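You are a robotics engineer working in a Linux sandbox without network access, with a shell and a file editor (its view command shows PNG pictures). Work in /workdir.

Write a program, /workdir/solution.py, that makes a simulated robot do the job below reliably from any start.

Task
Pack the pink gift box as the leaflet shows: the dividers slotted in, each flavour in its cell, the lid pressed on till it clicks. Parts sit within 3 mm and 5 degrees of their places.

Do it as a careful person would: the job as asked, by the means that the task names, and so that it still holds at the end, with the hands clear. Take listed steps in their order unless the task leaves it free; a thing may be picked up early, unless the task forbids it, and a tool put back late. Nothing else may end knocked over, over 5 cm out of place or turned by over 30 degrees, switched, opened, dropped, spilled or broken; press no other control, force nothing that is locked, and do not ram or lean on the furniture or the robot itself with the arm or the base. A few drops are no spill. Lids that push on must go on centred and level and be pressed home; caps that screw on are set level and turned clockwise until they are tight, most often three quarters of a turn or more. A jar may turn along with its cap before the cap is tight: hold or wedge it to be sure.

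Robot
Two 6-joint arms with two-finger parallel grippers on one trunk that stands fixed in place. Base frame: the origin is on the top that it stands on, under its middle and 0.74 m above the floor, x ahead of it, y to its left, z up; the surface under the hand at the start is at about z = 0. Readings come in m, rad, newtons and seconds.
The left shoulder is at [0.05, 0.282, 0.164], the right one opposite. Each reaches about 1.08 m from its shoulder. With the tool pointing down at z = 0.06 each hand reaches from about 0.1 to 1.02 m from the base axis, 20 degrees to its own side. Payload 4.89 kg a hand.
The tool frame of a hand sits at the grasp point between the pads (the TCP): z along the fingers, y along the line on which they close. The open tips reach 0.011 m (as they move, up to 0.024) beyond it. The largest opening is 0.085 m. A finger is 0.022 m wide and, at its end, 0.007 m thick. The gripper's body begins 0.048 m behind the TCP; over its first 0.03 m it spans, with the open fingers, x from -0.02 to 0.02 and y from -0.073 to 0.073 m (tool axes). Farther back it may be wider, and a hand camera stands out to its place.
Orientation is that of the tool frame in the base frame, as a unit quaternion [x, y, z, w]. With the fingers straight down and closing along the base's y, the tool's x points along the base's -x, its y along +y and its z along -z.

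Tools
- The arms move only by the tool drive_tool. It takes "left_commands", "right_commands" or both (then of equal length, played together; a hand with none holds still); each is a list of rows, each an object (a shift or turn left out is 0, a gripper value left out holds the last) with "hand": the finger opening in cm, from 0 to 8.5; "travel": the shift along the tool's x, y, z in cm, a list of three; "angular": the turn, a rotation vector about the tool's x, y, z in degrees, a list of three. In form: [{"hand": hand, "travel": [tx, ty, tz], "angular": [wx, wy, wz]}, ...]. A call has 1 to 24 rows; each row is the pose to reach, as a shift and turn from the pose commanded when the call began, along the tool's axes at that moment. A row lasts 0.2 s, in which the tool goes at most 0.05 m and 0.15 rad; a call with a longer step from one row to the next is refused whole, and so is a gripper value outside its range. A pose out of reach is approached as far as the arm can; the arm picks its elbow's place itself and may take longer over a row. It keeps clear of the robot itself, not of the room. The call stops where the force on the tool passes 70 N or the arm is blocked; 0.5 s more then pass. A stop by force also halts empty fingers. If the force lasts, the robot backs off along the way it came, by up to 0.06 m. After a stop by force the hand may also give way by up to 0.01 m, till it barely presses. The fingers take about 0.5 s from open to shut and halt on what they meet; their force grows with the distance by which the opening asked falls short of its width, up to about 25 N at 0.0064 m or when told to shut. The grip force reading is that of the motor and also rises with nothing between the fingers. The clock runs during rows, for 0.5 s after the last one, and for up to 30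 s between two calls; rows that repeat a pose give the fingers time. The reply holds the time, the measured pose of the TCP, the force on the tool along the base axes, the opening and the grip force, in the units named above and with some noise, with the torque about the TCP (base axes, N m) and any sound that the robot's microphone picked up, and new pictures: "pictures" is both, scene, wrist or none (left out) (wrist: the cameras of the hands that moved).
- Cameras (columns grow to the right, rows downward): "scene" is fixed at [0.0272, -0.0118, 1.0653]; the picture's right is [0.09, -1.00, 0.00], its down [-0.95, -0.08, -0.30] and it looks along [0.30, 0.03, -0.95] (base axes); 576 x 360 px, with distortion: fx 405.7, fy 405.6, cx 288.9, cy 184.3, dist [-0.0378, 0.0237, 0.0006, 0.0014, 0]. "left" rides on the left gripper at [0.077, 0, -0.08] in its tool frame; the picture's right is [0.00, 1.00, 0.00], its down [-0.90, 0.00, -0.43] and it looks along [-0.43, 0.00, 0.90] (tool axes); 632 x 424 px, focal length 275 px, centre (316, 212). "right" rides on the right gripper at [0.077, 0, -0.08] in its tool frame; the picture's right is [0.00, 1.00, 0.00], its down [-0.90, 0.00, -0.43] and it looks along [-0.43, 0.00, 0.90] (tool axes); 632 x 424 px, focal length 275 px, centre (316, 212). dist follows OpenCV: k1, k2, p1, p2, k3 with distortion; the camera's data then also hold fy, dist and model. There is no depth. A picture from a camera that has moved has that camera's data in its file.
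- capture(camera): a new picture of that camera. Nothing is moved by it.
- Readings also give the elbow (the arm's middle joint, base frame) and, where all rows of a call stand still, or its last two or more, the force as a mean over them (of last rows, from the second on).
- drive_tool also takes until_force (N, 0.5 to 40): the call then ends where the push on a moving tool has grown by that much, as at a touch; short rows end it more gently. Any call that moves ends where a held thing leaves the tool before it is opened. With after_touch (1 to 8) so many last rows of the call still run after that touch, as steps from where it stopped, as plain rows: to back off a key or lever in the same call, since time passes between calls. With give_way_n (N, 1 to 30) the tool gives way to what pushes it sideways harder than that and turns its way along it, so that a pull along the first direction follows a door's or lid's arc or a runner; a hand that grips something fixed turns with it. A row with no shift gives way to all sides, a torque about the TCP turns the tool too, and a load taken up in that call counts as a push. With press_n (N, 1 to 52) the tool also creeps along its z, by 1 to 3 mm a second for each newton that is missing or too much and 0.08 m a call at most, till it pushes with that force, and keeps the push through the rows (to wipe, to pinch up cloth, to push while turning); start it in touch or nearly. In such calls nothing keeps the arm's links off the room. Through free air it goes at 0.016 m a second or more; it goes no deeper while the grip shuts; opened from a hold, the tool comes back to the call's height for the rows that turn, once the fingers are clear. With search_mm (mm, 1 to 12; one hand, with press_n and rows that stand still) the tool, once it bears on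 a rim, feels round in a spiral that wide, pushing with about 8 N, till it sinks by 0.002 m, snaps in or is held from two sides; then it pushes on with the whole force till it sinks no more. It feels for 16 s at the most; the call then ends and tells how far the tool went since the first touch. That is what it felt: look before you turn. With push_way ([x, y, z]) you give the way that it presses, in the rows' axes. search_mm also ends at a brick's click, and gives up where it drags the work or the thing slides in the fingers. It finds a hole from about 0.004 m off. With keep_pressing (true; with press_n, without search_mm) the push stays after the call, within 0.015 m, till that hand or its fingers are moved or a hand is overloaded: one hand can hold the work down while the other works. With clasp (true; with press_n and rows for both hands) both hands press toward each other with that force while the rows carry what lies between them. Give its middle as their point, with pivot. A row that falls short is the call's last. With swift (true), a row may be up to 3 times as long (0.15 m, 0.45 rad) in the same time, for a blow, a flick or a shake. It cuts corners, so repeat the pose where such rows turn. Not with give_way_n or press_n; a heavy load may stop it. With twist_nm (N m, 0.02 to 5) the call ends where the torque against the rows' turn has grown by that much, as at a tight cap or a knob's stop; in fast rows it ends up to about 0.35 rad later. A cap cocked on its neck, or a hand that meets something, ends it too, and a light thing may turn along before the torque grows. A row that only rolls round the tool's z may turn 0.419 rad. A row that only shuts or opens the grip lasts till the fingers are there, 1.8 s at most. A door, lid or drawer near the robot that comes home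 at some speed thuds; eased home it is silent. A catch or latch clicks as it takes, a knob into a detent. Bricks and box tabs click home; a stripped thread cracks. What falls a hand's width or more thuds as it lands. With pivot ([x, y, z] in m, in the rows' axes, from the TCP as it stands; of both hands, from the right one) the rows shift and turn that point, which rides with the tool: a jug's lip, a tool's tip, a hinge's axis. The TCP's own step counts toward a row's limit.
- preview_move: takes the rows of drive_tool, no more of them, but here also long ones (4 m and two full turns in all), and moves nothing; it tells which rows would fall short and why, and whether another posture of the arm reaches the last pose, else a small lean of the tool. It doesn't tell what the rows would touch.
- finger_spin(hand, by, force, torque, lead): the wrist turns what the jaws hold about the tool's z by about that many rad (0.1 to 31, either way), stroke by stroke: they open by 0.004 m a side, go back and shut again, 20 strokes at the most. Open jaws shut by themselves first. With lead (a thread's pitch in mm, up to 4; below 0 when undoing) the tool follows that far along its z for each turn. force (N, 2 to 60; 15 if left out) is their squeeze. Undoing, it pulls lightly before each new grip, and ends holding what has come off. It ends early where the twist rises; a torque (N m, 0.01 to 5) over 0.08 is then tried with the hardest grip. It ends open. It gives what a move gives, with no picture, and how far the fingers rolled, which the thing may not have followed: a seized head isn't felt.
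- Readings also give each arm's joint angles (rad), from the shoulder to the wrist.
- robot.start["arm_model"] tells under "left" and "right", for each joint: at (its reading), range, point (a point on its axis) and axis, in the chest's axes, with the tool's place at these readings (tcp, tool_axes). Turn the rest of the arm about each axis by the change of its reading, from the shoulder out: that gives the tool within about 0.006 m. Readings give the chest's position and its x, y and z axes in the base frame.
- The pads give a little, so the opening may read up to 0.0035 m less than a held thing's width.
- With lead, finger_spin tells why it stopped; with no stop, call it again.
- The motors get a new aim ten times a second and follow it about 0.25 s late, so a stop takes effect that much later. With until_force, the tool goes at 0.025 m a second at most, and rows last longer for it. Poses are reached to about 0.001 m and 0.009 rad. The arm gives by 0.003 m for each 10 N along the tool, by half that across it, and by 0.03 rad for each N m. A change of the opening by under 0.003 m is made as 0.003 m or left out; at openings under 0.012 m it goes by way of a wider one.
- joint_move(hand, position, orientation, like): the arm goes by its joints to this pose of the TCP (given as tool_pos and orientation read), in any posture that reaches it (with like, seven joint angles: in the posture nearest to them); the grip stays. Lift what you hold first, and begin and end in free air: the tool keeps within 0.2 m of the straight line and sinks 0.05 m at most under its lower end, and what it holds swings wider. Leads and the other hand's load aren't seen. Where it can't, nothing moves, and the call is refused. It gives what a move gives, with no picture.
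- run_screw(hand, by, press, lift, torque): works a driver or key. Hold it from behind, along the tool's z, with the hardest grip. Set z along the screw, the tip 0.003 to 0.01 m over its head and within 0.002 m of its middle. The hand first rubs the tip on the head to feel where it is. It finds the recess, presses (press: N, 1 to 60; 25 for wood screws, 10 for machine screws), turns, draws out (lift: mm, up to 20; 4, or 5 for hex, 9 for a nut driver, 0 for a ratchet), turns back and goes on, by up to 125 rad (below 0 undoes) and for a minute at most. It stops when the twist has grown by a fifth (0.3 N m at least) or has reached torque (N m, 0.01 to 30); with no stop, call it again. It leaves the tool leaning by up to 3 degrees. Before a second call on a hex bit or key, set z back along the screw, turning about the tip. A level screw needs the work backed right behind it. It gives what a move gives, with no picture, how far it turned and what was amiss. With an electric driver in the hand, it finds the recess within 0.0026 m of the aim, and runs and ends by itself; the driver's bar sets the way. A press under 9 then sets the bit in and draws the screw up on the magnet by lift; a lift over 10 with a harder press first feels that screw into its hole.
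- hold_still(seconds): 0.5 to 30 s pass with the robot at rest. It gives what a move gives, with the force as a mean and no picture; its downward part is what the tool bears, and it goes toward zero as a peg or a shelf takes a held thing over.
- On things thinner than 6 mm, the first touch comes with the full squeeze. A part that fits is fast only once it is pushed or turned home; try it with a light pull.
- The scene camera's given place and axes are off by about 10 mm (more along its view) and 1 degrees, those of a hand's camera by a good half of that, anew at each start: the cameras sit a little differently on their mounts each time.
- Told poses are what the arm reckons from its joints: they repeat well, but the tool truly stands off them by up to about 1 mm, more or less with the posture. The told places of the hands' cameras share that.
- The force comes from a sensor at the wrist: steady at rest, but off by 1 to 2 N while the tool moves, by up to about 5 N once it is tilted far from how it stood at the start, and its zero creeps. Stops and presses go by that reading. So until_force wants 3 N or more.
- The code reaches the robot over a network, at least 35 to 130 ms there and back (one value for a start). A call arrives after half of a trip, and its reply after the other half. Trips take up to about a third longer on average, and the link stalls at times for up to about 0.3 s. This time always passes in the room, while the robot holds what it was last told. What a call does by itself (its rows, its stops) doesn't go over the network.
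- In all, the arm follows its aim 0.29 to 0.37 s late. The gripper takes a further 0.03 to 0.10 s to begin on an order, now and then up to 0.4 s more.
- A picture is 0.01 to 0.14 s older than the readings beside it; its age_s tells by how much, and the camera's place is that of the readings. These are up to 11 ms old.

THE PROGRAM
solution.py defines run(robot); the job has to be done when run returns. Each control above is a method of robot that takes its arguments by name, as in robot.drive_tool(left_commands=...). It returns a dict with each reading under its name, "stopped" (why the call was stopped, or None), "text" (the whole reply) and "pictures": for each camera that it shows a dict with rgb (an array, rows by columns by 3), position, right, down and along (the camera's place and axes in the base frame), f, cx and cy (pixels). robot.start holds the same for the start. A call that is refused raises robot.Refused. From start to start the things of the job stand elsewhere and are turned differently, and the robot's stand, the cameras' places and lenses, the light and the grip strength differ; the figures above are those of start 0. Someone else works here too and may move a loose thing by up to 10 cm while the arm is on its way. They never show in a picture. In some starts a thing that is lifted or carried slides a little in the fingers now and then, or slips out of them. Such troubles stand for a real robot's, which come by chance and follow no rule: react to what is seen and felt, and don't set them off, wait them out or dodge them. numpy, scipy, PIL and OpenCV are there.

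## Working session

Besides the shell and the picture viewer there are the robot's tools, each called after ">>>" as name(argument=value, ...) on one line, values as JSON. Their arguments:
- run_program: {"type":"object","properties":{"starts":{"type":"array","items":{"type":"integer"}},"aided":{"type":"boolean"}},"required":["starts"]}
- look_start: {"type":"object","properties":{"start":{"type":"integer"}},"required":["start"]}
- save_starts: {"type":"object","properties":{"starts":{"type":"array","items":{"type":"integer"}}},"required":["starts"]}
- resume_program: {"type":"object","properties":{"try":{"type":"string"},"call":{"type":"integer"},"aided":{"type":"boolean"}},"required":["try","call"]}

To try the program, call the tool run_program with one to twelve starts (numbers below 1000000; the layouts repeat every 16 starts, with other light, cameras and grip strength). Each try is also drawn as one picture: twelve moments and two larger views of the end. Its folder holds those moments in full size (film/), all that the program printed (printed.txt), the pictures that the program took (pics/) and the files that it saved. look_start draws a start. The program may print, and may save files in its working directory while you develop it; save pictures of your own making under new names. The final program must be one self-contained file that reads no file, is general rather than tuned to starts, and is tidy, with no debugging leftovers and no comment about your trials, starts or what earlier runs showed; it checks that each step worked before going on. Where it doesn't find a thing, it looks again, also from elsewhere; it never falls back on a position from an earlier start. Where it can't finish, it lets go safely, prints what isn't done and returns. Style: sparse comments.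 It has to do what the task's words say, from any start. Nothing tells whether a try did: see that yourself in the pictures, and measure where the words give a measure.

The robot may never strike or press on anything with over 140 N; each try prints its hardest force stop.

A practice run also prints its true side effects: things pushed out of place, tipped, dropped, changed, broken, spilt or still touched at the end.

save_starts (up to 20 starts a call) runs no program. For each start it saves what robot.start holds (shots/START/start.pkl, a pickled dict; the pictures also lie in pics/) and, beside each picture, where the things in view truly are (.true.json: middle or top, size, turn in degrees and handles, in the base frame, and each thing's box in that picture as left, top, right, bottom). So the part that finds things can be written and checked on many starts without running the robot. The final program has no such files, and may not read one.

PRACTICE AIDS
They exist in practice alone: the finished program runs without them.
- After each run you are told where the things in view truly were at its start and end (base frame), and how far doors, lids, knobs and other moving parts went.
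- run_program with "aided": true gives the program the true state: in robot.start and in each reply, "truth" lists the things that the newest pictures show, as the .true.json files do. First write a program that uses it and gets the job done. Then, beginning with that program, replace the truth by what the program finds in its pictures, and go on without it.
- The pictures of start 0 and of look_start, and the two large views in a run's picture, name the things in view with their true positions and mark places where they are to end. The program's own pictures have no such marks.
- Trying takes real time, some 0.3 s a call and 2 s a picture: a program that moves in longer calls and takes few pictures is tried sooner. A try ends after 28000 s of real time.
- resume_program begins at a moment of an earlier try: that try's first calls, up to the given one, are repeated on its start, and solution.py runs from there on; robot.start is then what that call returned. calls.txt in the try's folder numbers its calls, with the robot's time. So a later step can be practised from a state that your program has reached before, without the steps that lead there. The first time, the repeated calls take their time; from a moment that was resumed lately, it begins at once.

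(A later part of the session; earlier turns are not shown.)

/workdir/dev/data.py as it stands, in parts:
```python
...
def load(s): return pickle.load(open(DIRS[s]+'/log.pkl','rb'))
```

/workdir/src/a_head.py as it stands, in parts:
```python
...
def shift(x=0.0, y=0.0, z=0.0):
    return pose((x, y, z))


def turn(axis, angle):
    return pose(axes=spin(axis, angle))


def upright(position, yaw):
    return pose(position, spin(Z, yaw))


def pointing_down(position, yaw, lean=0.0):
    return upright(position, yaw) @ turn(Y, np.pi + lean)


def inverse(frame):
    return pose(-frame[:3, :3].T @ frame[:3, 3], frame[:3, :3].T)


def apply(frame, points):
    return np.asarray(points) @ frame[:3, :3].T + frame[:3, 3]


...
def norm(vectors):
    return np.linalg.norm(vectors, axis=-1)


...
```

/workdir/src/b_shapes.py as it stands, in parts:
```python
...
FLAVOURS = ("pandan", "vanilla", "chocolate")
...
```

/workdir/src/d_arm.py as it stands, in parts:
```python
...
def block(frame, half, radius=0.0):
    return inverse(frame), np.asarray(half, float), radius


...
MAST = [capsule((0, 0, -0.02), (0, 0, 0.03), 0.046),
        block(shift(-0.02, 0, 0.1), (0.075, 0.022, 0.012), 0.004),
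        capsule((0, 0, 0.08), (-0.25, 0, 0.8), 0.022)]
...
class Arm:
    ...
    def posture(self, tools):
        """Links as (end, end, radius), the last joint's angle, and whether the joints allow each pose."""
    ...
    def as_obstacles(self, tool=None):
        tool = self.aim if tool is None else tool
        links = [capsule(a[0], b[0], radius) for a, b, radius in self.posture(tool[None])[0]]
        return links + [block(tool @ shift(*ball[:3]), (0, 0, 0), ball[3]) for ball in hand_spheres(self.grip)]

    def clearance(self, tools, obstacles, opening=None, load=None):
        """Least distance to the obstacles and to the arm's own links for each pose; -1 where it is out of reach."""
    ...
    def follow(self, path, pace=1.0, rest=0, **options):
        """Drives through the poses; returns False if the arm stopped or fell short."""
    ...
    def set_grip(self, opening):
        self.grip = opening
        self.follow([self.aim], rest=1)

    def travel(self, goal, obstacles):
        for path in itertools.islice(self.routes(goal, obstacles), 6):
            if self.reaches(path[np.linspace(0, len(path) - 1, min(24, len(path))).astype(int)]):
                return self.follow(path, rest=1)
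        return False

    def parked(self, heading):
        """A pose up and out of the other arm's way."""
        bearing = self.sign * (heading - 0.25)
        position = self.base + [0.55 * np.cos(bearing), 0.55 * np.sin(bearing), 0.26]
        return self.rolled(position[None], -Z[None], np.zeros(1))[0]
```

```bash
cd /workdir && cat src/c_see.py src/d_arm.py
```

```text
# ---------------------------------------------------------------- seeing

CAMERA_MOUNT = pose((0.077, 0, -0.08), np.c_[[0, 1, 0], [-0.9018, 0, -0.4321], [-0.4321, 0, 0.9018]])
TABLE_TINT = np.array([1.0, 0.96, 0.87], np.float32)
HUES = {"pink": (353, 17, 0.2), "teal": (168, 26, 0.22), "pandan": (95, 27, 0.22),
        "vanilla": (56, 11, 0.3), "biscuit": (35, 9, 0.38), "chocolate": (12, 16, 0.14)}


def ramp(value, low, high):
    return np.clip((value - low) / (high - low), 0, 1)


def sample(image, pixels):
    pixels = np.asarray(pixels, np.float32)
    grid = pixels.reshape(len(pixels), -1, 2)
    values = cv2.remap(image, grid, None, cv2.INTER_LINEAR, borderMode=cv2.BORDER_CONSTANT)
    return values.reshape(pixels.shape[:-1] + image.shape[2:])


def gripper_corners(opening):
    half, reach = opening / 2, finger_reach(opening)
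    solids = [corners((-0.038, -0.04, -0.1), (0.038, 0.04, -0.066))]
    for side in ([1, 1, 1], [1, -1, 1]):
        pad = corners((-0.011, half, reach - 0.04), (0.011, half + 0.011, reach - 0.001))
        link = corners((-0.014, half - 0.001, reach - 0.06), (0.014, half + 0.023, reach - 0.034))
        root = corners((-0.02, 0.008, -0.09), (0.02, 0.045 + 0.35 * half, -0.07))
        solids += [np.vstack([pad, link]) * side, np.vstack([link, root]) * side]
    return solids


class Picture:
    """One picture of a hand camera, with its colours taken relative to the table's."""

    def __init__(self, arm, shot, tool, opening):
        self.arm, self.tool, self.opening = arm, tool, opening
        self.focal, self.middle = shot["f"], np.array([shot["cx"], shot["cy"]]) - 0.5
        rgb = cv2.GaussianBlur(shot["rgb"].astype(np.float32), (0, 0), 0.7)
        few = rgb[::4, ::4].reshape(-1, 3)
        pale = few[(few.min(1) > 0.62 * few.max(1)) & (few.max(1) > 0.5 * np.percentile(few.max(1), 90))]
        self.rgb = rgb / np.median(pale if len(pale) > 200 else few, 0) * TABLE_TINT
        self.covers = []
        self.maps = {}

    @property
    def camera(self):
        return self.tool @ self.arm.mount

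    def project(self, points, camera=None):
        local = apply(inverse(self.camera if camera is None else camera), points)
        return self.middle + self.focal * local[..., :2] / np.maximum(local[..., 2:], 1e-3)

    def rays(self, pixels):
        flat = (pixels - self.middle) / self.focal
        return np.concatenate([flat, np.ones_like(flat[..., :1])], -1) @ self.camera[:3, :3].T

    def colour(self, name):
        """How much each pixel looks like the named stuff, from 0 to 1."""
        if name not in self.maps:
            hue, strength, light = cv2.split(cv2.cvtColor(self.rgb, cv2.COLOR_RGB2HSV))
            if name == "white":
                likeness = ramp(strength, 0.3, 0.2) * ramp(light, 0.3, 0.45)
            else:
                middle, spread, least = HUES[name]
                off = np.abs((hue - middle + 180) % 360 - 180)
                likeness = ramp(off, spread + 3, spread - 3) * ramp(strength, least - 0.06, least + 0.06) * ramp(light, 0.08, 0.14)
                if name == "chocolate":
                    likeness *= ramp(light, 0.9, 0.7) * ramp(strength, 0.8, 0.66)
            self.maps[name] = likeness.astype(np.float32)
        return self.maps[name]

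    def open_view(self, covers=()):
        """1 where neither the gripper nor one of the covers (corner points) is in the way."""
        mask = np.ones(self.rgb.shape[:2], np.uint8)
        for points in [apply(self.tool, solid) for solid in gripper_corners(self.opening)] + self.covers + list(covers):
            outline = cv2.convexHull(np.clip(self.project(points), -5000, 5000).round().astype(np.int32))
            cv2.fillConvexPoly(mask, outline, 0)
        margin = 5 if self.arm.calibrated else 41
        return cv2.erode(mask, np.ones((margin, margin), np.uint8)).astype(np.float32)

    def edges(self, shape, frame, mask):
        """Points on the shape's visible edges, their outward picture normals, and the block on either side."""
        points = apply(frame, shape.points)
        pixels = self.project(points)
        along = self.project(points + 0.001 * shape.tangents @ frame[:3, :3].T) - pixels
        normals = unit(along) @ [[0, 1], [-1, 0]]
        eye = apply(inverse(frame), self.camera[:3, 3])
        (a, a_face, a_far), (b, b_face, b_far) = (
            shape.cast(eye, self.rays(pixels + side * normals) @ frame[:3, :3]) for side in (-0.6, 0.6))
        depth = apply(inverse(self.camera), points)[:, 2]
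        swap = (shape.rank[b] > shape.rank[a]) | ((shape.rank[b] == shape.rank[a]) & (b_face == 2) & (a_face != 2))
        normals[swap] *= -1
        inner, face = np.where(swap, b, a), np.where(swap, b_face, a_face)
        differ = (shape.stuff[a] != shape.stuff[b]) | (shape.creased & (a_face != b_face) & (face == 2))
        seen = (np.abs(np.minimum(a_far, b_far) - depth) < 0.003) | (np.minimum(a_far, b_far) > depth)
        keep = differ & seen & (sample(mask, pixels) > 0.99) & (norm(along) > 0.25 * self.focal * 0.001 / np.abs(depth))
        return shape.points[keep], pixels[keep], normals[keep], shape.stuff[inner[keep]], face[keep]

    def faces(self, shape, frame, mask):
        """Pixels that the shape should fill, with the stuff and the face's axis at each."""
        outline = self.project(apply(frame, shape.corners))
        low, high = np.maximum(outline.min(0), 0), np.minimum(outline.max(0), mask.shape[::-1])
        pixels = low + np.random.default_rng(0).random((700, 2)) * np.maximum(high - low, 0)
        hit, face, _ = shape.cast(apply(inverse(frame), self.camera[:3, 3]), self.rays(pixels) @ frame[:3, :3])
        keep = (hit >= 0) & (sample(mask, pixels) > 0.99) & (high > low).all()
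        return pixels[keep], shape.stuff[hit[keep]], face[keep]

    def snap_to_edges(self, shape, frame, mask, reach):
        """For each visible edge point: where the picture shows it along its normal, and how clearly."""
        points, pixels, normals, stuff, face = self.edges(shape, frame, mask)
        if not len(points):
            return points, pixels, normals, np.zeros(0)
        offsets = np.arange(-reach - 2.5, reach + 2.6, 0.5)
        lines = pixels[:, None] + offsets[:, None] * normals[:, None]
        sideways = (normals @ [[0, 1], [-1, 0]])[:, None]
        profile = np.mean([sample(self.rgb, lines + step * sideways) for step in (-2, -1, 0, 1, 2)], 0)
        change = profile[:, 6:-4] - profile[:, 4:-6]
        slope = norm(change)
        fits = sample(mask, lines)[:, 10:] * sample(mask, lines)[:, :-10]
        for name in set(stuff):
            mine = stuff == name
            like = sample(self.colour(name), lines[mine])
            inside, outside = np.maximum(like[:, :-10], like[:, 2:-8]), np.minimum(like[:, 10:], like[:, 8:-2])
            top, darker = (face[mine] == 2)[:, None], change[mine][..., 2 if name == "white" else 0] < 0
            by_colour = ramp(inside - outside, 0, 0.6)
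            if name == "white":
                fits[mine] *= inside * np.where(top & ~darker, 0.25, 1)
            elif name == "biscuit":
                fits[mine] *= np.maximum(by_colour, 0.8 * inside * (top & darker))
            else:
                fits[mine] *= by_colour
        merit = fits * slope / (slope + shape.contrast)
        at = np.argmax(merit * (1 - 0.3 * (offsets[5:-5] / reach) ** 2), 1)
        rows = np.arange(len(at))
        clear = merit[rows, at]
        for _ in range(3):
            at = np.clip(at, 1, slope.shape[1] - 2)
            at = at - 1 + np.argmax([slope[rows, at - 1], slope[rows, at], slope[rows, at + 1]], 0)
        clear *= (at > 0) & (at < slope.shape[1] - 1)
        at = np.clip(at, 1, slope.shape[1] - 2)
        before, peak, after = (slope[rows, at + step] for step in (-1, 0, 1))
        fine = np.clip(0.5 * (after - before) / np.maximum(2 * peak - before - after, 1e-6), -1, 1)
        return points, pixels + (offsets[5:-5][at] + 0.5 * fine)[:, None] * normals, normals, clear


def nudge(change):
    return pose(change[:3], Rotation.from_rotvec(change[3:6]).as_matrix())


def fit(shape, frame, pictures, slack, reaches=(8, 5, 3, 2, 2), covers=(), calibrate=False):
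    """Moves the frame till the shape's edges lie on those in the pictures.

    slack holds the expected error along and about the frame's axes. With calibrate the camera's mount is
    solved too. Returns the frame and the share of visible edge points that were found where they belong.
    """
    spread = np.r_[slack, np.array([0.008] * 3 + [0.012] * 3) * calibrate]
    free = np.flatnonzero(spread)
    change, start, arm = np.zeros(12), frame, pictures[0].arm
    mount = arm.mount
    masks = [picture.open_view(covers) for picture in pictures]
    for reach in reaches:
        found = [picture.snap_to_edges(shape, frame, mask, reach) for picture, mask in zip(pictures, masks)]
        clear = np.concatenate([edge[3] for edge in found])
        if len(clear) < 12:
            return start, 0.0

        def misses(trial):
            moved, lens = start @ nudge(trial), nudge(trial[6:])
            return np.concatenate([
                np.sum((picture.project(apply(moved, points), picture.tool @ mount @ lens if calibrate else None)
                        - pixels) * normals, 1) for picture, (points, pixels, normals, _) in zip(pictures, found)])

        miss = misses(change)
        slopes = np.stack([(misses(change + 1e-5 * np.eye(12)[i]) - miss) / 1e-5 for i in free], 1)
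        step = np.zeros(len(free))
        for scale in (reach, reach / 2, reach / 3, reach / 4, reach / 4):
            weights = clear ** 2 / (1 + ((miss + slopes @ step) / scale) ** 2) ** 2
            step = -np.linalg.solve(slopes.T * weights @ slopes + np.diag(spread[free] ** -2.0),
                                    slopes.T @ (weights * miss) + change[free] / spread[free] ** 2)
        change[free] += step
        frame = start @ nudge(change)
        if calibrate:
            arm.mount = mount @ nudge(change[6:])
    fit.last = (found, miss + slopes @ step, clear, slopes, weights)  #DBG
    return frame, float(np.mean(ramp(clear, 0.15, 0.45) * ramp(np.abs(miss + slopes @ step), 1.6, 0.8)))


# ---------------------------------------------------------------- arms

UPPER_ARM, FOREARM, WRIST, HAND = 0.425, 0.392, 0.1, 0.242
SHOULDER_OFFSET, WRIST_OFFSET = 0.138, 0.134


def block(frame, half, radius=0.0):
    return inverse(frame), np.asarray(half, float), radius


def capsule(a, b, radius):
    a, b = np.asarray(a, float), np.asarray(b, float)
    along = unit(b - a)
    across = unit(np.cross(along, [0.3, 0.5, 0.8]))
    return block(pose((a + b) / 2, np.c_[along, across, np.cross(along, across)]), (norm(b - a) / 2, 0, 0), radius)


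def distance(points, obstacle):
    into, half, radius = obstacle
    over = np.abs(apply(into, points)) - half
    return norm(np.maximum(over, 0)) + np.minimum(over.max(-1), 0) - radius


MAST = [capsule((0, 0, -0.02), (0, 0, 0.03), 0.046),
        block(shift(-0.02, 0, 0.1), (0.075, 0.022, 0.012), 0.004),
        capsule((0, 0, 0.08), (-0.25, 0, 0.8), 0.022)]


def hand_spheres(opening):
    """Fingers, linkage, palm and camera as spheres (x, y, z, radius) in the tool frame."""
    half, reach = opening / 2, finger_reach(opening)
    balls = [(0, 0, -0.085, 0.04), (0, 0, -0.13, 0.043), (0, 0, -0.17, 0.043),
             (0.055, 0, -0.105, 0.018), (0.082, 0.008, -0.09, 0.02), (0.082, -0.008, -0.09, 0.02)]
    for side in (-1, 1):
        balls += [(x, side * (half + 0.0038), reach - z, 0.004) for x in (-0.0075, 0, 0.0075) for z in (0.004, 0.012)]
        balls += [(x, side * (half + 0.007), reach - 0.028, 0.008) for x in (-0.005, 0.005)]
        balls += [(0, side * (half + 0.012), reach - 0.052, 0.016), (0, side * (0.042 + 0.3 * half), -0.075, 0.02)]
    return np.array(balls)


def finger_reach(opening):
    """How far the finger tips stand out beyond the grasp point."""
    return 0.0243 - 0.0133 * (max(opening - 0.01, 0) / 0.075) ** 2.2


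class Arm:
    def __init__(self, robot, side):
        self.robot, self.side = robot, side
        self.sign = 1 if side == "left" else -1
        model = robot.start["arm_model"][side]
        self.base = np.array(model["point"][0]) + robot.start["chest position"]
        self.limits = np.abs(np.array(model["range"])[[0, 3, 6], 1]) - 0.05
        self.mount = CAMERA_MOUNT.copy()
        self.calibrated = False
        self.load = np.zeros((0, 4))
        self.read(robot.start)
        self.aim, self.grip = self.tool.copy(), min(self.opening, 0.085)

    def read(self, reply):
        self.reply = reply
        self.tool = pose(reply[self.side + "_tool_pos"], Rotation.from_quat(reply[self.side + "_orientation"]).as_matrix())
        self.opening = reply[self.side + "_opening"]
        self.force = np.array(reply.get(self.side + "_mean force", reply[self.side + "_force"]))

    def wrist_axes(self, position, along):
        offset = position - HAND * along - self.base
        radius = np.maximum(np.hypot(offset[:, 0], offset[:, 1]), WRIST_OFFSET)
        heading = np.arctan2(offset[:, 1], offset[:, 0]) + self.sign * np.arcsin(WRIST_OFFSET / radius)
        ahead = np.stack([np.cos(heading), np.sin(heading), 0 * heading], 1)
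        inward = self.sign * np.cross(ahead, Z)
        return heading, ahead, inward, self.sign * unit(np.cross(inward, along))

    def posture(self, tools):
        """Links as (end, end, radius), the last joint's angle, and whether the joints allow each pose."""
        position, along = tools[:, :3, 3], tools[:, :3, 2]
        heading, ahead, inward, knuckle = self.wrist_axes(position, along)
        hub = position - HAND * along
        wrist = hub - WRIST * knuckle
        forward, rise = np.sum((wrist - self.base) * ahead, 1), wrist[:, 2] - self.base[2]
        cosine = (forward ** 2 + rise ** 2 - UPPER_ARM ** 2 - FOREARM ** 2) / (2 * UPPER_ARM * FOREARM)
        bend = np.arccos(np.clip(cosine, -1, 1))
        lean = np.arctan2(forward, rise) - np.arctan2(FOREARM * np.sin(bend), UPPER_ARM + FOREARM * np.cos(bend))
        elbow = self.base + UPPER_ARM * (np.sin(lean)[:, None] * ahead + np.cos(lean)[:, None] * Z)
        roll = np.arctan2(np.sum(tools[:, :3, 1] * knuckle, 1), -np.sum(tools[:, :3, 0] * knuckle, 1))
        allowed = ((np.abs(np.stack([heading, bend, roll], 1)) < self.limits).all(1) & (bend > 0.2)
                   & (np.abs(np.sum(along * inward, 1)) < 0.93) & (norm((hub - self.base)[:, :2]) > WRIST_OFFSET + 0.02))
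        base = self.base + 0 * hub
        links = [(base - 0.16 * Z, base + 0.02 * Z, 0.064),
                 (base + 0.04 * inward, base + 0.16 * inward, 0.062),
                 (base + SHOULDER_OFFSET * inward, elbow + SHOULDER_OFFSET * inward, 0.052),
                 (elbow + 0.02 * inward, elbow + 0.15 * inward, 0.057),
                 (elbow, wrist - WRIST_OFFSET * inward, 0.04),
                 (wrist - 0.145 * inward, wrist, 0.042),
                 (wrist - 0.01 * knuckle, hub + 0.01 * knuckle, 0.042),
                 (hub - 0.02 * along, hub + 0.09 * along, 0.042)]
        return links, roll, allowed

    def rolled(self, position, along, roll):
        """Tool poses with a given angle of the last joint."""
        knuckle = self.wrist_axes(position, along)[3]
        across = -knuckle * np.cos(roll)[:, None] - np.cross(along, knuckle) * np.sin(roll)[:, None]
        tools = np.tile(np.eye(4), (len(position), 1, 1))
        tools[:, :3] = np.stack([across, np.cross(along, across), along, position], 2)
        return tools

    def as_obstacles(self, tool=None):
        tool = self.aim if tool is None else tool
        links = [capsule(a[0], b[0], radius) for a, b, radius in self.posture(tool[None])[0]]
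        return links + [block(tool @ shift(*ball[:3]), (0, 0, 0), ball[3]) for ball in hand_spheres(self.grip)]

    def clearance(self, tools, obstacles, opening=None, load=None):
        """Least distance to the obstacles and to the arm's own links for each pose; -1 where it is out of reach."""
        tools = np.asarray(tools)
        links, _, allowed = self.posture(tools)
        balls = np.vstack([hand_spheres(self.grip if opening is None else opening), self.load if load is None else load])
        hand = np.einsum("nij,kj->nki", tools[:, :3, :3], balls[:, :3]) + tools[:, None, :3, 3]
        shares = np.linspace(0, 1, 8)[None, :, None]
        chain = [a[:, None] + shares * (b - a)[:, None] for a, b, _ in links[1:]]
        points = np.concatenate(chain + [hand], 1)
        radii = np.r_[np.repeat([link[2] for link in links[1:]], 8), balls[:, 3]]
        least = np.where(allowed, 1.0, -1.0)
        for obstacle in obstacles:
            least = np.minimum(least, (distance(points, obstacle) - radii).min(1))
        for (a, b, radius), first in zip(links[:3] + links[4:5], (40, 40, 40, 56)):
            along, offset = (b - a)[:, None], points[:, first:] - a[:, None]
            share = np.clip(np.sum(offset * along, 2) / np.sum(along * along, 2), 0, 1)
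            least = np.minimum(least, (norm(offset - share[..., None] * along) - radius - radii[first:]).min(1))
        return least

    def sweep(self, a, b):
        """Poses from a to b, along a line or an arc about the arm's base, that keep the last joint in range."""
        ends = np.array([a, b])
        rolls = self.posture(ends)[1]
        share = np.linspace(0, 1, 3 + int(max(gap(a, b)[0] / 0.02, abs(rolls[1] - rolls[0]) / 0.1, gap(a, b)[1] / 0.1)))
        mix = np.c_[1 - share, share]
        position = mix @ ends[:, :3, 3]
        offset = ends[:, :3, 3] - self.base
        bearing = np.arctan2(offset[:, 1], offset[:, 0])
        if abs(bearing[1] - bearing[0]) > 1.0:
            around = np.c_[np.cos(mix @ bearing), np.sin(mix @ bearing)]
            position[:, :2] = self.base[:2] + (mix @ norm(offset[:, :2]))[:, None] * around
        return self.rolled(position, unit(mix @ ends[:, :3, 2]), mix @ rolls)

    def routes(self, goal, obstacles):
        """Clear paths to the goal, the plainest first."""
        start = self.aim
        ends = np.array([start, goal])
        start_room, goal_room = self.clearance(ends, obstacles)
        if goal_room < 0:
            return
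        rolls = self.posture(ends)[1]

        def stop(position, share):
            along = unit((1 - share) * start[:3, 2] + share * goal[:3, 2])
            return self.rolled(np.array([position]), along[None], np.array([rolls @ [1 - share, share]]))[0]

        def raised(tool, height):
            return shift(z=max(0, height - tool[2, 3])) @ tool

        def options():
            yield []
            top = max(start[2, 3], goal[2, 3])
            for height in (top, top + 0.04, top + 0.1, top + 0.18):
                up, over = raised(start, height), raised(goal, height)
                yield [up, over]
                yield [up, stop([0.3, (start[1, 3] + goal[1, 3]) / 2, height], 0.5), over]
                yield [up, stop([0.3, start[1, 3], height], 0), stop([0.3, goal[1, 3], height], 1), over]
            chance = np.random.default_rng(0)
            for _ in range(150):
                yield [stop(end[:3, 3] + chance.uniform([-0.15, -0.15, 0], [0.2, 0.15, 0.2]), share)
                       for end, share in ((start, chance.uniform(0, 0.4)), (goal, chance.uniform(0.6, 1)))]

        for stops in options():
            stops = [start, *stops, goal]
            path = np.concatenate([self.sweep(a, b) for a, b in zip(stops, stops[1:])])
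            wanted = np.minimum(0.018, np.minimum(start_room + 0.2 * norm(path[:, :3, 3] - start[:3, 3]),
                                                  goal_room + 0.2 * norm(path[:, :3, 3] - goal[:3, 3]))) - 0.002
            if (self.clearance(path, obstacles) > wanted).all():
                yield path

    def rows(self, path):
        rows, last = [], np.zeros(3)
        for step in inverse(self.aim) @ np.asarray(path):
            short = rotvec(step)
            last = min(short, short - 2 * np.pi * unit(short), key=lambda vector: norm(vector - last))
            rows.append({"hand": 100 * self.grip, "travel": (100 * step[:3, 3]).tolist(), "angular": np.degrees(last).tolist()})
        return rows

    def reaches(self, path):
        """Asks the robot whether it would follow these poses."""
        reply = self.robot.preview_move(**{self.side + "_commands": self.rows(path)})
        if any("fall short" in key for key in reply): print("PREVIEW", reply["text"][:220])  #DBG
        return not any("fall short" in key for key in reply)

    def follow(self, path, pace=1.0, rest=0, **options):
        """Drives through the poses; returns False if the arm stopped or fell short."""
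        path = [self.aim, *path]
        costs = [max(far / 0.045, angle / 0.135) / pace for far, angle in map(gap, path, path[1:])]
        marks = np.r_[0, np.cumsum(costs) + 1e-9 * np.arange(1, len(path))]
        places = np.interp(np.linspace(0, marks[-1], 1 + max(1, int(np.ceil(marks[-1]))))[1:], marks, np.arange(len(path)))
        steps = [blend(path[int(at)], path[min(int(at) + 1, len(path) - 1)], at % 1) for at in places]
        steps += steps[-1:] * rest
        while steps:
            now, steps = steps[:21], steps[21:]
            self.read(self.robot.drive_tool(**{self.side + "_commands": self.rows(now)}, **options))
            self.aim = now[-1]
            if self.reply["stopped"] or any("out of reach" in key for key in self.reply):
                print("STOP", self.reply["stopped"], [v for k, v in self.reply.items() if "out of reach" in k])  #DBG
                self.aim = self.tool.copy()
                return False
        return True

        self.grip = opening
        self.follow([self.aim], rest=1)

    def travel(self, goal, obstacles):
        for path in itertools.islice(self.routes(goal, obstacles), 6):
            if self.reaches(path[np.linspace(0, len(path) - 1, min(24, len(path))).astype(int)]):
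                return self.follow(path, rest=1)
        return False

    def parked(self, heading):
        """A pose up and out of the other arm's way."""
        bearing = self.sign * (heading - 0.25)
        position = self.base + [0.55 * np.cos(bearing), 0.55 * np.sin(bearing), 0.26]
        return self.rolled(position[None], -Z[None], np.zeros(1))[0]
```

```bash
cd /workdir && cat dev/collect.py dev/data.py dev/v.py dev/mont.py; cat dev/cal4.py; cat dev/dims.py
```

```text
import pickle
CAMERA_MOUNT = pose((0.077,0,-0.08), np.c_[[0,1,0],[-0.9018,0,-0.4321],[-0.4321,0,0.9018]])
LOG=[]; TR={}
def note(rep):
    for t in rep.get('truth',[]):
        if 'size' in t and 'centre' in t: TR[(t['name'],tuple(np.round(t['centre'],2)))]=t
def snap(a,name):
    rep=a.robot.capture(camera=a.side); note(rep)
    p=rep['pictures'][a.side]
    LOG.append(dict(name=name,side=a.side,tool=a.tool.copy(),opening=a.opening,pic=p,q=a.reply[a.side+'_joint angles']))
def get(n): return [t for t in TR.values() if n in t['name']]
def obst(other):
    o=MAST+other.as_obstacles()+[block(shift(0.3,0,-0.5),(2,2,0.5))]
    for t in get('gift box leaflet'):
        F=upright([*t['centre'][:2],0],np.radians(t['yaw']))
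        o.append(block(F@shift(0,-0.0965,0)@turn(X,-0.5)@shift(0,0,0.15),(0.21,0.003,0.155)))
    return o
def view(a,o,cam,yaw,name,lean=0.447):
    T=pointing_down((0,0,0),yaw,lean); T[:3,3]=np.array(cam)-T[:3,:3]@CAMERA_MOUNT[:3,3]
    ok=a.travel(T,obst(o)); print(a.side,name,ok) if not ok else 0
    if ok: snap(a,name)
def hover(a,o,t,name):
    yaw=np.radians(t['yaw']); top=t['foot_top_z'][1]
    c=[]
    for f in (0,np.pi):
        T=pointing_down([*t['centre'][:2],top+0.08],yaw+f); G=shift(z=-0.08)@T
        cl=a.clearance([T,G],obst(o)[:3]+obst(o)[3:-2]+obst(o)[-1:],0.03).min()
        c.append((cl,f,T,G))
    print(a.side,name,t['centre'],[float(round(x[0],3)) for x in c],end=' ')
    cl,f,T,G=max(c,key=lambda x:x[0])
    if cl>0 and a.travel(T,obst(o)):
        snap(a,name); print('robot says',a.reaches([G]))
    else: print('no')
def run(robot):
    import sys; sys.stdout=open('out.txt','w',buffering=1)
    note(robot.start)
    L,R=Arm(robot,'left'),Arm(robot,'right')
    for a in (L,R): a.follow([shift(z=0.4-a.aim[2,3])@a.aim])
    for a,o in ((R,L),(L,R)):
        s=a.sign
        print('park',o.travel(o.parked(0.9 if o is L else 2.1),obst(a)))
        a.set_grip(0.085)
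        view(a,o,(0.33,s*0.2,0.44),0,'survey',0.3)
        view(a,o,(0.32,s*0.12,0.42),-s*2.2,'survey',0.3)
        view(a,o,(0.3,-s*0.08,0.42),-s*1.57,'survey',0.3)
        b=get('pink gift')
        if b:
            b=b[0]
            for k in range(4):
                T=pointing_down([*b['centre'][:2],0.15],np.radians(b['yaw'])+k*np.pi/2)
                if a.travel(T,obst(o)): snap(a,'box')
                else: print('box view',k,'no')
        a.set_grip(0.035)
        for t in get('teal')+get('white')+(get('box lid') if a is R else get('filled')[::2]):
            if 'snack' not in t['name']: hover(a,o,t,t['name'])
        if a is R: a.travel(pointing_down((0.33,-0.25,0.35),0),obst(o))
    pickle.dump((LOG,list(TR.values())),open('log.pkl','wb'))
import pickle,glob,sys,numpy as np,cv2
sys.path.insert(0,'/workdir/dev')
from mont import mont
DIRS={int(d.split('start')[1]):d for d in sorted(glob.glob('/workdir/runs/00[567]_start*'))}
def load(s): return pickle.load(open(DIRS[s]+'/log.pkl','rb'))
import sys,types,time; sys.path.insert(0,'/workdir/dev')
from data import *
import os
for f in ['a_head','b_shapes','c_see','c_find','d_arm']:
    if os.path.exists(f'/workdir/src/{f}.py'): exec(compile(open(f'/workdir/src/{f}.py').read(),f,'exec'))
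np.set_printoptions(precision=2,suppress=True,linewidth=160)
def tframe(t): return upright([*t['centre'][:2],t['foot_top_z'][0]],np.radians(t['yaw']))
def pics(s,cal=None):
    L,T=load(s); arms={k:types.SimpleNamespace(mount=CAMERA_MOUNT.copy(),calibrated=False,side=k) for k in('left','right')}
    if cal:
        for k in arms: arms[k].mount=cal[s,k][0]; arms[k].calibrated=True
    P=[]
    for l in L:
        p=Picture(arms[l['side']],l['pic'],l['tool'],l['opening']); p.name=l['name']; p.raw=l['pic']['rgb']; P.append(p)
    return arms,P,T
def draw(p,items,k=2,mask=True):
    im=cv2.resize(p.raw,None,fx=k,fy=k,interpolation=cv2.INTER_CUBIC)
    m=p.open_view()
    if mask:
        for c in cv2.findContours(cv2.resize(m,None,fx=k,fy=k).astype(np.uint8),cv2.RETR_LIST,cv2.CHAIN_APPROX_NONE)[0]: cv2.polylines(im,[c],True,(0,160,255),1)
    for sh,F in items:
        for px in p.edges(sh,F,m)[1]: cv2.circle(im,tuple((((px+0.5)*k-0.5)*16).round().astype(int)),16,(0,0,255),-1,cv2.LINE_AA,4)
    return im
def kind(t):
    n=t['name']
    for k,w in (('box','pink gift'),('teal','teal'),('white','white div'),('lid','clear gift'),*((f,f) for f in FLAVOURS)):
        if w in n: return k
import sys,pickle,cv2,numpy as np
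def mont(ims,cols,out,scale=1.0,labels=None):
    ims=[cv2.resize(i,None,fx=scale,fy=scale,interpolation=cv2.INTER_CUBIC if scale>1 else cv2.INTER_AREA) for i in ims]
    h=max(i.shape[0] for i in ims);w=max(i.shape[1] for i in ims)
    rows=(len(ims)+cols-1)//cols
    W=np.zeros((rows*h,cols*w,3),np.uint8)
    for k,i in enumerate(ims):
        if i.ndim==2:i=cv2.cvtColor(i,cv2.COLOR_GRAY2RGB)
        i=np.ascontiguousarray(i)
        if labels: cv2.putText(i,str(labels[k]),(4,14),0,0.5,(255,255,0),1,cv2.LINE_AA)
        W[k//cols*h:k//cols*h+i.shape[0],k%cols*w:k%cols*w+i.shape[1]]=i
    cv2.imwrite(out,W[:,:,::-1])
from v import *
ref=pickle.load(open('ref.pkl','rb')); BOX=SHAPES['box']
for s,k in [(10,'left'),(12,'left'),(3,'right')]:
    arms,P,T=pics(s,ref); B=tframe([t for t in T if 'pink' in t['name']][0]); a=arms[k]; L=[l for l in load(s)[0] if l['side']==k and l['name']=='box']
    V=[p for p in P if p.arm is a and p.name in('box',)]
    F,q=fit(BOX,B,V,[.02,.02,0,0,0,.1],(8,4,3,2),calibrate=True)
    for p,l in zip(V,L):
        m=p.open_view(); pts,px,nm,cl=p.snap_to_edges(BOX,F,m,6); r=np.sum((px-p.project(apply(F,pts)))*nm,1)
        o=[]
        for n,d in (('L',(-1,0)),('R',(1,0)),('T',(0,-1)),('B',(0,1))):
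            g=(nm@d>0.7)&(cl>0.3); o.append('%s %.1f±%.1f'%(n,np.median(r[g]),np.std(r[g])))
        c=l['pic']; C=pose(c['position'],np.c_[c['right'],c['down'],c['along']]); dd=inverse(p.tool@CAMERA_MOUNT)@C
        print(s,k[0],*o,'age',c['age_s'],'cam-vs-tool',dd[:3,3]*1000,np.degrees(rotvec(dd)),'q7',l['q'][6])
from v import *
ref=pickle.load(open('ref.pkl','rb'))
D={s:pics(s,ref) for s in DIRS}
def solve(make,d0,sets,slack,iters=4,prior=0.002,reach=(5,3,2)):
    """sets: list of [frame, pictures]; joint Gauss-Newton over dims, poses marginalised"""
    d=np.array(d0,float); n=len(d)
    for it in range(iters):
        sh=make(d); H=np.eye(n)/prior**2; g=(d-d0)/prior**2; qs=[];rs=[]
        alts=[make(d+1e-6*e) for e in np.eye(n)]
        if any(len(a.points)!=len(sh.points) for a in alts): d=d+3e-6; sh=make(d); alts=[make(d+1e-6*e) for e in np.eye(n)]
        key={tuple(p):i for i,p in enumerate(sh.points)}
        for S in sets:
            F,q=fit(sh,S[0],S[1],slack,reach); qs.append(q)
            if q<0.1: continue
            S[0]=F
            found,r,clear,Jp,w=fit.last; J=[]
            for p,(pts,px,nm,_) in zip(S[1],found):
                idx=[key[tuple(x)] for x in pts]
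                J.append(np.stack([np.sum((p.project(apply(F,a.points[idx]))-p.project(apply(F,pts)))*nm,1)/1e-6 for a in alts],1) if idx else np.zeros((0,n)))
            J=np.vstack(J); w=clear**2/(1+(r/1.0)**2)**2; sl=np.array(slack); A=np.linalg.inv(Jp.T*w@Jp+np.diag(sl[sl>0]**-2.0))
            Jr=J-Jp@(A@(Jp.T*w@J)); H+=Jr.T*w@Jr; g+=Jr.T@(w*r); rs+=list(r[clear>.3])
        d=d-np.linalg.solve(H,g); print(d*1000,'q',np.percentile(qs,[0,10,50]),'rms',round(1.48*np.median(np.abs(rs)),2))
    return d
if __name__=='__main__':
    sets=[[ref[s,k][1],[p for p in D[s][1] if p.arm.side==k]] for s in DIRS for k in('left','right')]
    mk=lambda d:Shape([slab(d[0],d[1],d[2]-0.003,d[2],'pink'),slab(d[3],d[4],d[5],d[6],'pink'),slab(d[7],d[8],0,0.042,'pink')],spacing=0.005)
    solve(mk,[.156,.115,.0455,.164,.123,.033,.036,.154,.113],sets,[.02,.02,0,0,0,.1],6,0.0003)
```

```bash
cd /workdir && cat start0/pics/000_left.json; echo; cat start0/pics/000_scene.true.json 2>/dev/null | head -c 3000; ls start0/pics shots | head -40; cat dev/ba.py; ls runs | head -60
```

```text
{"position": [0.4705, 0.2508, 0.4102], "right": [-0.0002, 1.0, -0.0004], "down": [0.9017, 0.0003, 0.4324], "along": [0.4324, -0.0004, -0.9017], "f": 274.8, "cx": 316.0, "cy": 212.0, "age_s": 0.034}
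shots:
0
1
10
11
12
13
14
15
2
3
4
5
6
7
8
9

start0/pics:
000_left.json
000_left.png
000_right.json
000_right.png
000_scene.json
000_scene.png
from v import *
from scipy.optimize import least_squares
cal=pickle.load(open('cal.pkl','rb')); out={}
sift=cv2.SIFT_create(1500,contrastThreshold=0.015); bf=cv2.BFMatcher()
for s in DIRS:
    arms,P,T=pics(s,cal); B=tframe([t for t in T if 'pink' in t['name']][0])
    for k,a in arms.items():
        V=[p for p in P if p.arm is a]
        for p in V:
            kp,p.des=sift.detectAndCompute(cv2.cvtColor(p.raw,cv2.COLOR_RGB2GRAY),cv2.erode(p.open_view(),np.ones((15,15))).astype(np.uint8))
            p.px=np.array([q.pt for q in kp])-0.25
        M=[]
        for i,j in itertools.combinations(range(len(V)),2):
            for m,n in bf.knnMatch(V[i].des,V[j].des,k=2):
                if m.distance<0.72*n.distance: M.append((i,j,*V[i].px[m.queryIdx],*V[j].px[m.trainIdx]))
        M=np.array(M); I,J=M[:,0].astype(int),M[:,1].astype(int); tools=np.array([p.tool for p in V])
        d1=unit(np.c_[(M[:,2:4]-p.middle)/p.focal,np.ones(len(M))]); d2=unit(np.c_[(M[:,4:6]-p.middle)/p.focal,np.ones(len(M))])
        def tri(x):
            C=tools@CAMERA_MOUNT@nudge(x); A=np.einsum('nij,nj->ni',C[I,:3,:3],d1); Bv=np.einsum('nij,nj->ni',C[J,:3,:3],d2)
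            w=C[J,:3,3]-C[I,:3,3]; n=np.cross(A,Bv); nn=norm(n)
            t1=np.sum(np.cross(w,Bv)*n,1)/nn**2; t2=np.sum(np.cross(w,A)*n,1)/nn**2
            X=(C[I,:3,3]+t1[:,None]*A+C[J,:3,3]+t2[:,None]*Bv)/2; sc=275/np.hypot(t1,t2)
            return np.sum(w*n,1)/nn*sc,X[:,2]*sc*nn*0.7,X,nn,t1
        x=np.zeros(6)
        for thr in (16,5,2.5,2):
            e,z,Xp,nn,t1=tri(x); g=(abs(e)<thr)&(nn>0.15)&(t1>0.08)&(t1<0.9)
            tb=g&(abs(Xp[:,2])<(0.015 if thr>4 else 0.003))&(abs(z)<thr)&(thr<10)
            for t in T:
                if 'leaflet' in t['name'] or 'rack' in t['name'] or 'gift' in t['name']:
                    tb&=distance(Xp,block(tframe(t),np.r_[np.array(t['size'][:2])/2,1]))>0.01
            x=least_squares(lambda x:np.r_[tri(x)[0][g],tri(x)[1][tb]],x,loss='cauchy',f_scale=thr/4,x_scale=0.01).x
        a.mount=CAMERA_MOUNT@nudge(x)
        F,q=fit(BOX,B,[p for p in V if p.name=='box'],[.02,.02,0,0,0,.1],(6,4,3,2))
        print(s,k[0],g.sum(),tb.sum(),'rms',round(1.48*np.median(abs(e[g])),2),'mount',(a.mount-CAMERA_MOUNT)[:3,3]*1000,np.degrees(x[3:]),'box',(F[:2,3]-B[:2,3])*1000,round(np.degrees(yaw_of(inverse(B)@F)),2),round(q,2))
        out[s,k]=(a.mount,F)
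pickle.dump(out,open('ref.pkl','wb'))
002_start1
003_start0
004_start1
005_start1
005_start13
006_start0
006_start10
006_start11
006_start12
006_start2
006_start3
006_start4
006_start5
006_start6
006_start7
006_start8
006_start9
007_start14
007_start15
007_start17
007_start29
```

View /workdir/start0/pics/000_scene.png

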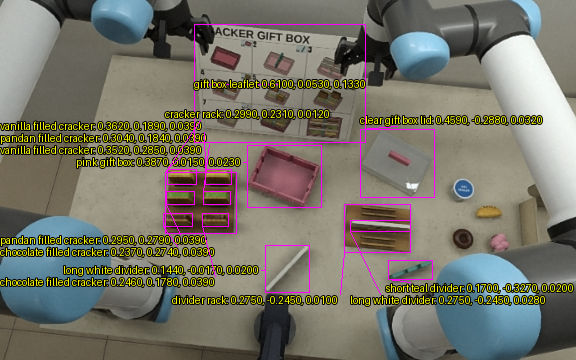

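```bash
cd /workdir && python -c "
import sys; sys.path.insert(0,'dev')
from data import *
for s in (0,):
    L,T=load(s)
    for t in T: print(t)
for s in range(16):
    L,T=load(s)
    print(s,' | '.join('%s %.3f %.3f %.0f z%.3f'%(t['name'].split()[1][:5] if 'cracker' not in t['name'] else 'rack',*t['centre'][:2],t['yaw'],t['foot_top_z'][0]) for t in T if any(k in t['name'] for k in ('pink gift','divider','clear gift','cracker rack'))))
"
```

```text
{'name': 'pink gift box', 'centre': [0.387, 0.015, 0.023], 'size': [0.164, 0.123, 0.046], 'yaw': -106.0, 'tilt': 0, 'foot_top_z': [0.0, 0.046]}
{'name': 'short teal divider', 'centre': [0.17, -0.327, 0.02], 'size': [0.108, 0.01, 0.04], 'yaw': 115.0, 'tilt': 0, 'foot_top_z': [0.0, 0.04]}
{'name': 'long white divider', 'centre': [0.275, -0.245, 0.028], 'size': [0.149, 0.01, 0.04], 'yaw': -90.0, 'tilt': 0, 'foot_top_z': [0.008, 0.048]}
{'name': 'long white divider', 'centre': [0.144, -0.017, 0.02], 'size': [0.149, 0.01, 0.04], 'yaw': -38.0, 'tilt': 0, 'foot_top_z': [0.0, 0.04]}
{'name': 'pandan filled cracker', 'centre': [0.295, 0.279, 0.039], 'size': [0.061, 0.061, 0.022], 'yaw': -84.0, 'tilt': 90, 'foot_top_z': [0.008, 0.069]}
{'name': 'vanilla filled cracker', 'centre': [0.352, 0.285, 0.039], 'size': [0.061, 0.061, 0.022], 'yaw': -84.0, 'tilt': 90, 'foot_top_z': [0.008, 0.069]}
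{'name': 'chocolate filled cracker', 'centre': [0.237, 0.274, 0.039], 'size': [0.061, 0.061, 0.022], 'yaw': -84.0, 'tilt': 90, 'foot_top_z': [0.008, 0.069]}
{'name': 'pandan filled cracker', 'centre': [0.304, 0.184, 0.039], 'size': [0.061, 0.061, 0.022], 'yaw': -84.0, 'tilt': 90, 'foot_top_z': [0.008, 0.069]}
{'name': 'vanilla filled cracker', 'centre': [0.362, 0.189, 0.039], 'size': [0.061, 0.061, 0.022], 'yaw': -84.0, 'tilt': 90, 'foot_top_z': [0.008, 0.069]}
{'name': 'chocolate filled cracker', 'centre': [0.246, 0.178, 0.039], 'size': [0.061, 0.061, 0.022], 'yaw': -84.0, 'tilt': 90, 'foot_top_z': [0.008, 0.069]}
{'name': 'clear gift box lid', 'centre': [0.459, -0.288, 0.032], 'size': [0.163, 0.122, 0.063], 'yaw': 65.0, 'tilt': 0, 'foot_top_z': [0.0, 0.063]}
{'name': 'gift box leaflet', 'centre': [0.61, 0.053, 0.133], 'size': [0.42, 0.193, 0.265], 'yaw': -91.0, 'tilt': 0, 'foot_top_z': [0.0, 0.265]}
{'name': 'cracker rack', 'centre': [0.299, 0.231, 0.012], 'size': [0.18, 0.17, 0.024], 'yaw': -84.0, 'tilt': 0, 'foot_top_z': [0.0, 0.024]}
{'name': 'divider rack', 'centre': [0.275, -0.245, 0.01], 'size': [0.17, 0.115, 0.02], 'yaw': -90.0, 'tilt': 0, 'foot_top_z': [0.0, 0.02]}
{'name': 'drink', 'centre': [0.395, -0.465, 0.02], 'size': [0.055, 0.055, 0.04], 'yaw': -90.0, 'tilt': 0, 'foot_top_z': [0.0, 0.04]}
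{'name': 'doughnut', 'centre': [0.265, -0.47, 0.011], 'size': [0.054, 0.054, 0.021], 'yaw': -90.0, 'tilt': 0, 'foot_top_z': [0.0, 0.021]}
{'name': 'pasty', 'centre': [0.347, -0.544, 0.011], 'size': [0.072, 0.032, 0.021], 'yaw': -82.0, 'tilt': 0, 'foot_top_z': [0.0, 0.021]}
{'name': 'cupcake', 'centre': [0.26, -0.56, 0.019], 'size': [0.048, 0.048, 0.038], 'yaw': -90.0, 'tilt': 0, 'foot_top_z': [0.0, 0.038]}
0 gift 0.387 0.015 -106 z0.000 | teal 0.170 -0.327 115 z0.000 | white 0.275 -0.245 -90 z0.008 | white 0.144 -0.017 -38 z0.000 | gift 0.459 -0.288 65 z0.000 | rack 0.299 0.231 -84 z0.000 | rack 0.275 -0.245 -90 z0.000
1 gift 0.358 0.017 128 z0.000 | teal 0.149 -0.320 -1 z0.000 | white 0.161 0.113 -131 z0.000 | white 0.252 -0.196 -84 z0.008 | gift 0.402 -0.205 -99 z0.000 | rack 0.342 0.245 -97 z0.000 | rack 0.212 -0.200 -84 z0.000
2 gift 0.265 -0.103 69 z0.000 | white 0.419 -0.198 -64 z0.000 | white 0.297 -0.330 -95 z0.008 | gift 0.495 -0.411 16 z0.000 | rack 0.386 0.113 -98 z0.000 | teal 0.106 -0.190 165 z0.000 | rack 0.257 -0.326 -95 z0.000
3 gift 0.282 0.068 5 z0.000 | teal 0.364 -0.072 151 z0.000 | white 0.095 0.086 -75 z0.000 | white 0.043 -0.180 -58 z0.000 | gift 0.452 -0.279 -169 z0.000 | rack 0.291 0.263 -94 z0.000 | rack 0.225 -0.195 -90 z0.000
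4 gift 0.179 -0.050 180 z0.000 | teal 0.449 0.003 -42 z0.000 | white 0.069 -0.229 112 z0.000 | white 0.324 -0.063 59 z0.000 | gift 0.419 -0.320 88 z0.000 | rack 0.305 0.189 -56 z0.000 | rack 0.275 -0.295 -90 z0.000
5 gift 0.410 0.016 117 z0.000 | teal 0.182 0.037 27 z0.000 | white 0.286 -0.235 -95 z0.008 | white 0.098 -0.095 103 z0.000 | gift 0.436 -0.219 -92 z0.000 | rack 0.286 -0.235 -95 z0.000 | rack 0.211 0.236 -97 z0.000
6 gift 0.339 -0.036 -7 z0.000 | white 0.378 -0.165 164 z0.000 | white 0.130 -0.187 39 z0.000 | gift 0.499 -0.345 100 z0.000 | rack 0.274 0.174 -73 z0.000 | rack 0.275 -0.295 -90 z0.000 | teal 0.121 -0.053 -112 z0.000
7 gift 0.202 -0.082 -62 z0.000 | teal 0.091 -0.252 -146 z0.000 | white 0.389 -0.147 -165 z0.000 | white 0.334 -0.299 -92 z0.008 | gift 0.435 -0.295 -90 z0.000 | rack 0.307 0.190 -64 z0.000 | rack 0.294 -0.297 -92 z0.000
8 gift 0.416 0.010 -8 z0.000 | teal 0.191 0.035 -65 z0.000 | white 0.280 -0.030 -78 z0.000 | gift 0.430 -0.270 -83 z0.000 | white 0.194 -0.121 -77 z0.000 | rack 0.251 -0.254 -83 z0.000 | rack 0.255 0.232 -67 z0.000
9 gift 0.244 -0.001 54 z0.000 | white 0.302 -0.145 167 z0.000 | white 0.437 -0.127 -59 z0.000 | gift 0.519 -0.323 -2 z0.000 | rack 0.275 -0.245 -90 z0.000 | teal 0.129 -0.250 144 z0.000 | rack 0.245 0.223 -86 z0.000
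10 gift 0.119 0.159 109 z0.000 | teal 0.107 -0.051 -142 z0.000 | white 0.303 0.150 157 z0.000 | white 0.434 0.147 -117 z0.000 | gift 0.426 -0.045 93 z0.000 | rack 0.406 0.377 -96 z0.000 | rack 0.275 -0.045 -90 z0.000
11 gift 0.369 0.019 173 z0.000 | teal 0.193 -0.057 83 z0.000 | white 0.425 -0.124 157 z0.000 | white 0.094 -0.145 -100 z0.000 | gift 0.512 -0.340 -11 z0.000 | rack 0.316 0.236 -69 z0.000 | rack 0.275 -0.245 -90 z0.000
12 gift 0.316 0.074 90 z0.000 | teal 0.110 0.039 175 z0.000 | white 0.076 -0.167 -37 z0.000 | white 0.218 0.080 -81 z0.000 | gift 0.491 -0.295 162 z0.000 | rack 0.228 0.291 -75 z0.000 | rack 0.225 -0.195 -90 z0.000
13 gift 0.136 -0.061 -95 z0.000 | teal 0.157 -0.269 25 z0.000 | white 0.369 -0.135 156 z0.000 | white 0.386 -0.021 -130 z0.000 | gift 0.425 -0.277 -98 z0.000 | rack 0.251 -0.292 -75 z0.000 | rack 0.262 0.161 -97 z0.000
14 gift 0.341 -0.042 -163 z0.000 | white 0.129 -0.143 75 z0.000 | gift 0.445 -0.253 -95 z0.000 | teal 0.194 -0.078 82 z0.000 | white 0.284 -0.195 -31 z0.000 | rack 0.278 -0.285 -90 z0.000 | rack 0.291 0.242 -82 z0.000
15 gift 0.281 0.006 83 z0.000 | teal 0.141 -0.057 4 z0.000 | white 0.075 -0.236 -61 z0.000 | gift 0.393 -0.189 -93 z0.000 | rack 0.239 -0.212 -88 z0.000 | rack 0.330 0.239 -55 z0.000 | white 0.279 -0.211 -88 z0.008
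```

```bash
cd /workdir && cat > dev/phys.py <<'EOF'
import pickle
LOG=[]; TR=[]
def note(rep):
    for t in rep.get('truth',[]):
        if 'size' in t and 'centre' in t:
            for i,o in enumerate(TR):
                if o['name']==t['name'] and norm(np.subtract(o['centre'],t['centre']))<0.02: TR[i]=t; break
            else: TR.append(t)
def snap(a,name):
    rep=a.robot.capture(camera=a.side); note(rep)
    p=rep['pictures'][a.side]
    LOG.append(dict(name=name,side=a.side,tool=a.tool.copy(),opening=a.opening,pic=p,truth=rep.get('truth')))
    return rep.get('truth',[])
def get(n): return [t for t in TR if n in t['name']]
def tframe(t): return upright([*t['centre'][:2],t['foot_top_z'][0]],np.radians(t['yaw']))
def obst(other):
    o=MAST+other.as_obstacles()+[block(shift(0.3,0,-0.5),(2,2,0.5))]
    for t in get('gift box leaflet'):
        F=upright([*t['centre'][:2],0],np.radians(t['yaw']))
        o.append(block(F@shift(0,-0.0965,0)@turn(X,-0.5)@shift(0,0,0.15),(0.21,0.003,0.155)))
    return o
def st(a,w): print(w,'z %.4f'%a.tool[2,3],'F',a.force.round(1),'T',np.round(a.reply[a.side+'_ft_torque'],2),'open',a.opening,a.reply[a.side+'_finger_force'],a.reply['stopped'],[ (k,v) for k,v in a.reply.items() if 'sound' in k or 'hear' in k])
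def move(a,o,t,goal,height,grip_x,depth,wide,narrow,name):
    F=tframe(t); c=[]
    for f,g in itertools.product((0,np.pi),(0,np.pi)):
        G=turn(Z,f)@pointing_down((grip_x,0,height-depth+0.0235),0)
        A,B=F@G,goal@turn(Z,g)@G
        c.append((min(0.03,a.clearance([A,shift(z=0.08)@A,B,shift(z=0.08)@B],obst(o)[:-2]+obst(o)[-1:],0.03).min())-0.001*abs(np.diff(a.posture(np.array([A,B]))[1])[0]),A,B))
    cl,A,B=max(c,key=lambda x:x[0]); print('==',name,cl)
    a.set_grip(wide)
    assert a.travel(shift(z=0.08)@A,obst(o)); snap(a,name+' hover')
    a.follow([shift(z=depth+0.005)@A]); a.follow([A],until_force=5); st(a,'down')
    a.set_grip(narrow); st(a,'grip'); snap(a,name+' gripped')
    a.follow([shift(z=0.1)@A],rest=2); st(a,'lift')
    assert a.travel(shift(z=0.1)@B,obst(o)); snap(a,name+' above')
    top=0.05 if name!='lid' else 0.04
    a.follow([shift(z=top)@B],rest=2); snap(a,name+' near'); st(a,'near')
    for z in np.arange(top-0.005,-0.0076,-0.0025):
        ok=a.follow([shift(z=z)@B],rest=2,until_force=10 if name!='lid' else 35)
        if norm(a.force)>1 or not ok: st(a,' %.4f'%z)
        if not ok: break
    print(a.reply['text'][-300:])
    snap(a,name+' in')
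    a.set_grip(narrow+0.013 if narrow else 0.025); st(a,'open')
    a.follow([shift(z=0.1)@B],rest=1)
    for t in snap(a,name+' after'):
        if name in t['name'] or 'pink' in t['name']: print(t['name'],apply(inverse(BOX),t['centre']).round(4),t['yaw'],t['tilt'],t['foot_top_z'])
def run(robot):
    global BOX
    import sys; sys.stdout=open('out.txt','w',buffering=1)
    note(robot.start)
    L,R=Arm(robot,'left'),Arm(robot,'right')
    for a in (L,R): a.follow([shift(z=0.4-a.aim[2,3])@a.aim])
    L.travel(L.parked(0.9),obst(R))
    R.travel(pointing_down((0.3,-0.1,0.35),0),obst(L)); snap(R,'survey')
    BOX=tframe(get('pink gift')[0]); whites=get('white'); cr={f:get(f) for f in FLAVOURS}; lid=get('clear gift')[0]
    try:
        move(R,L,get('teal')[0],BOX@shift(z=0.003)@turn(Z,np.pi/2),0.04,0,0.018,0.035,0,'teal')
        for t,y in zip(whites,(-0.0185,0.0185)): move(R,L,t,BOX@shift(0,y,0.003),0.04,0.023,0.018,0.035,0,'white')
        R.travel(R.parked(0.9),obst(L))
        cells={'vanilla':[(-1,1),(1,-1)],'chocolate':[(1,1),(-1,0)],'pandan':[(1,0),(-1,-1)]}
        for f in FLAVOURS:
            for t,(i,j) in zip(cr[f],cells[f]): move(L,R,t,BOX@shift(0.038*i,0.037*j,0.003),0.061,0,0.016,0.04,0.018,f)
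        L.travel(L.parked(0.9),obst(R))
        move(R,L,lid,BOX@shift(z=0.033),0.063,0,0.018,0.035,0,'lid')
    finally:
        pickle.dump((LOG,TR),open('log.pkl','wb'))
EOF
cat src/a_head.py src/b_shapes.py src/d_arm.py dev/phys.py > solution.py
```

```text
(no output)
```

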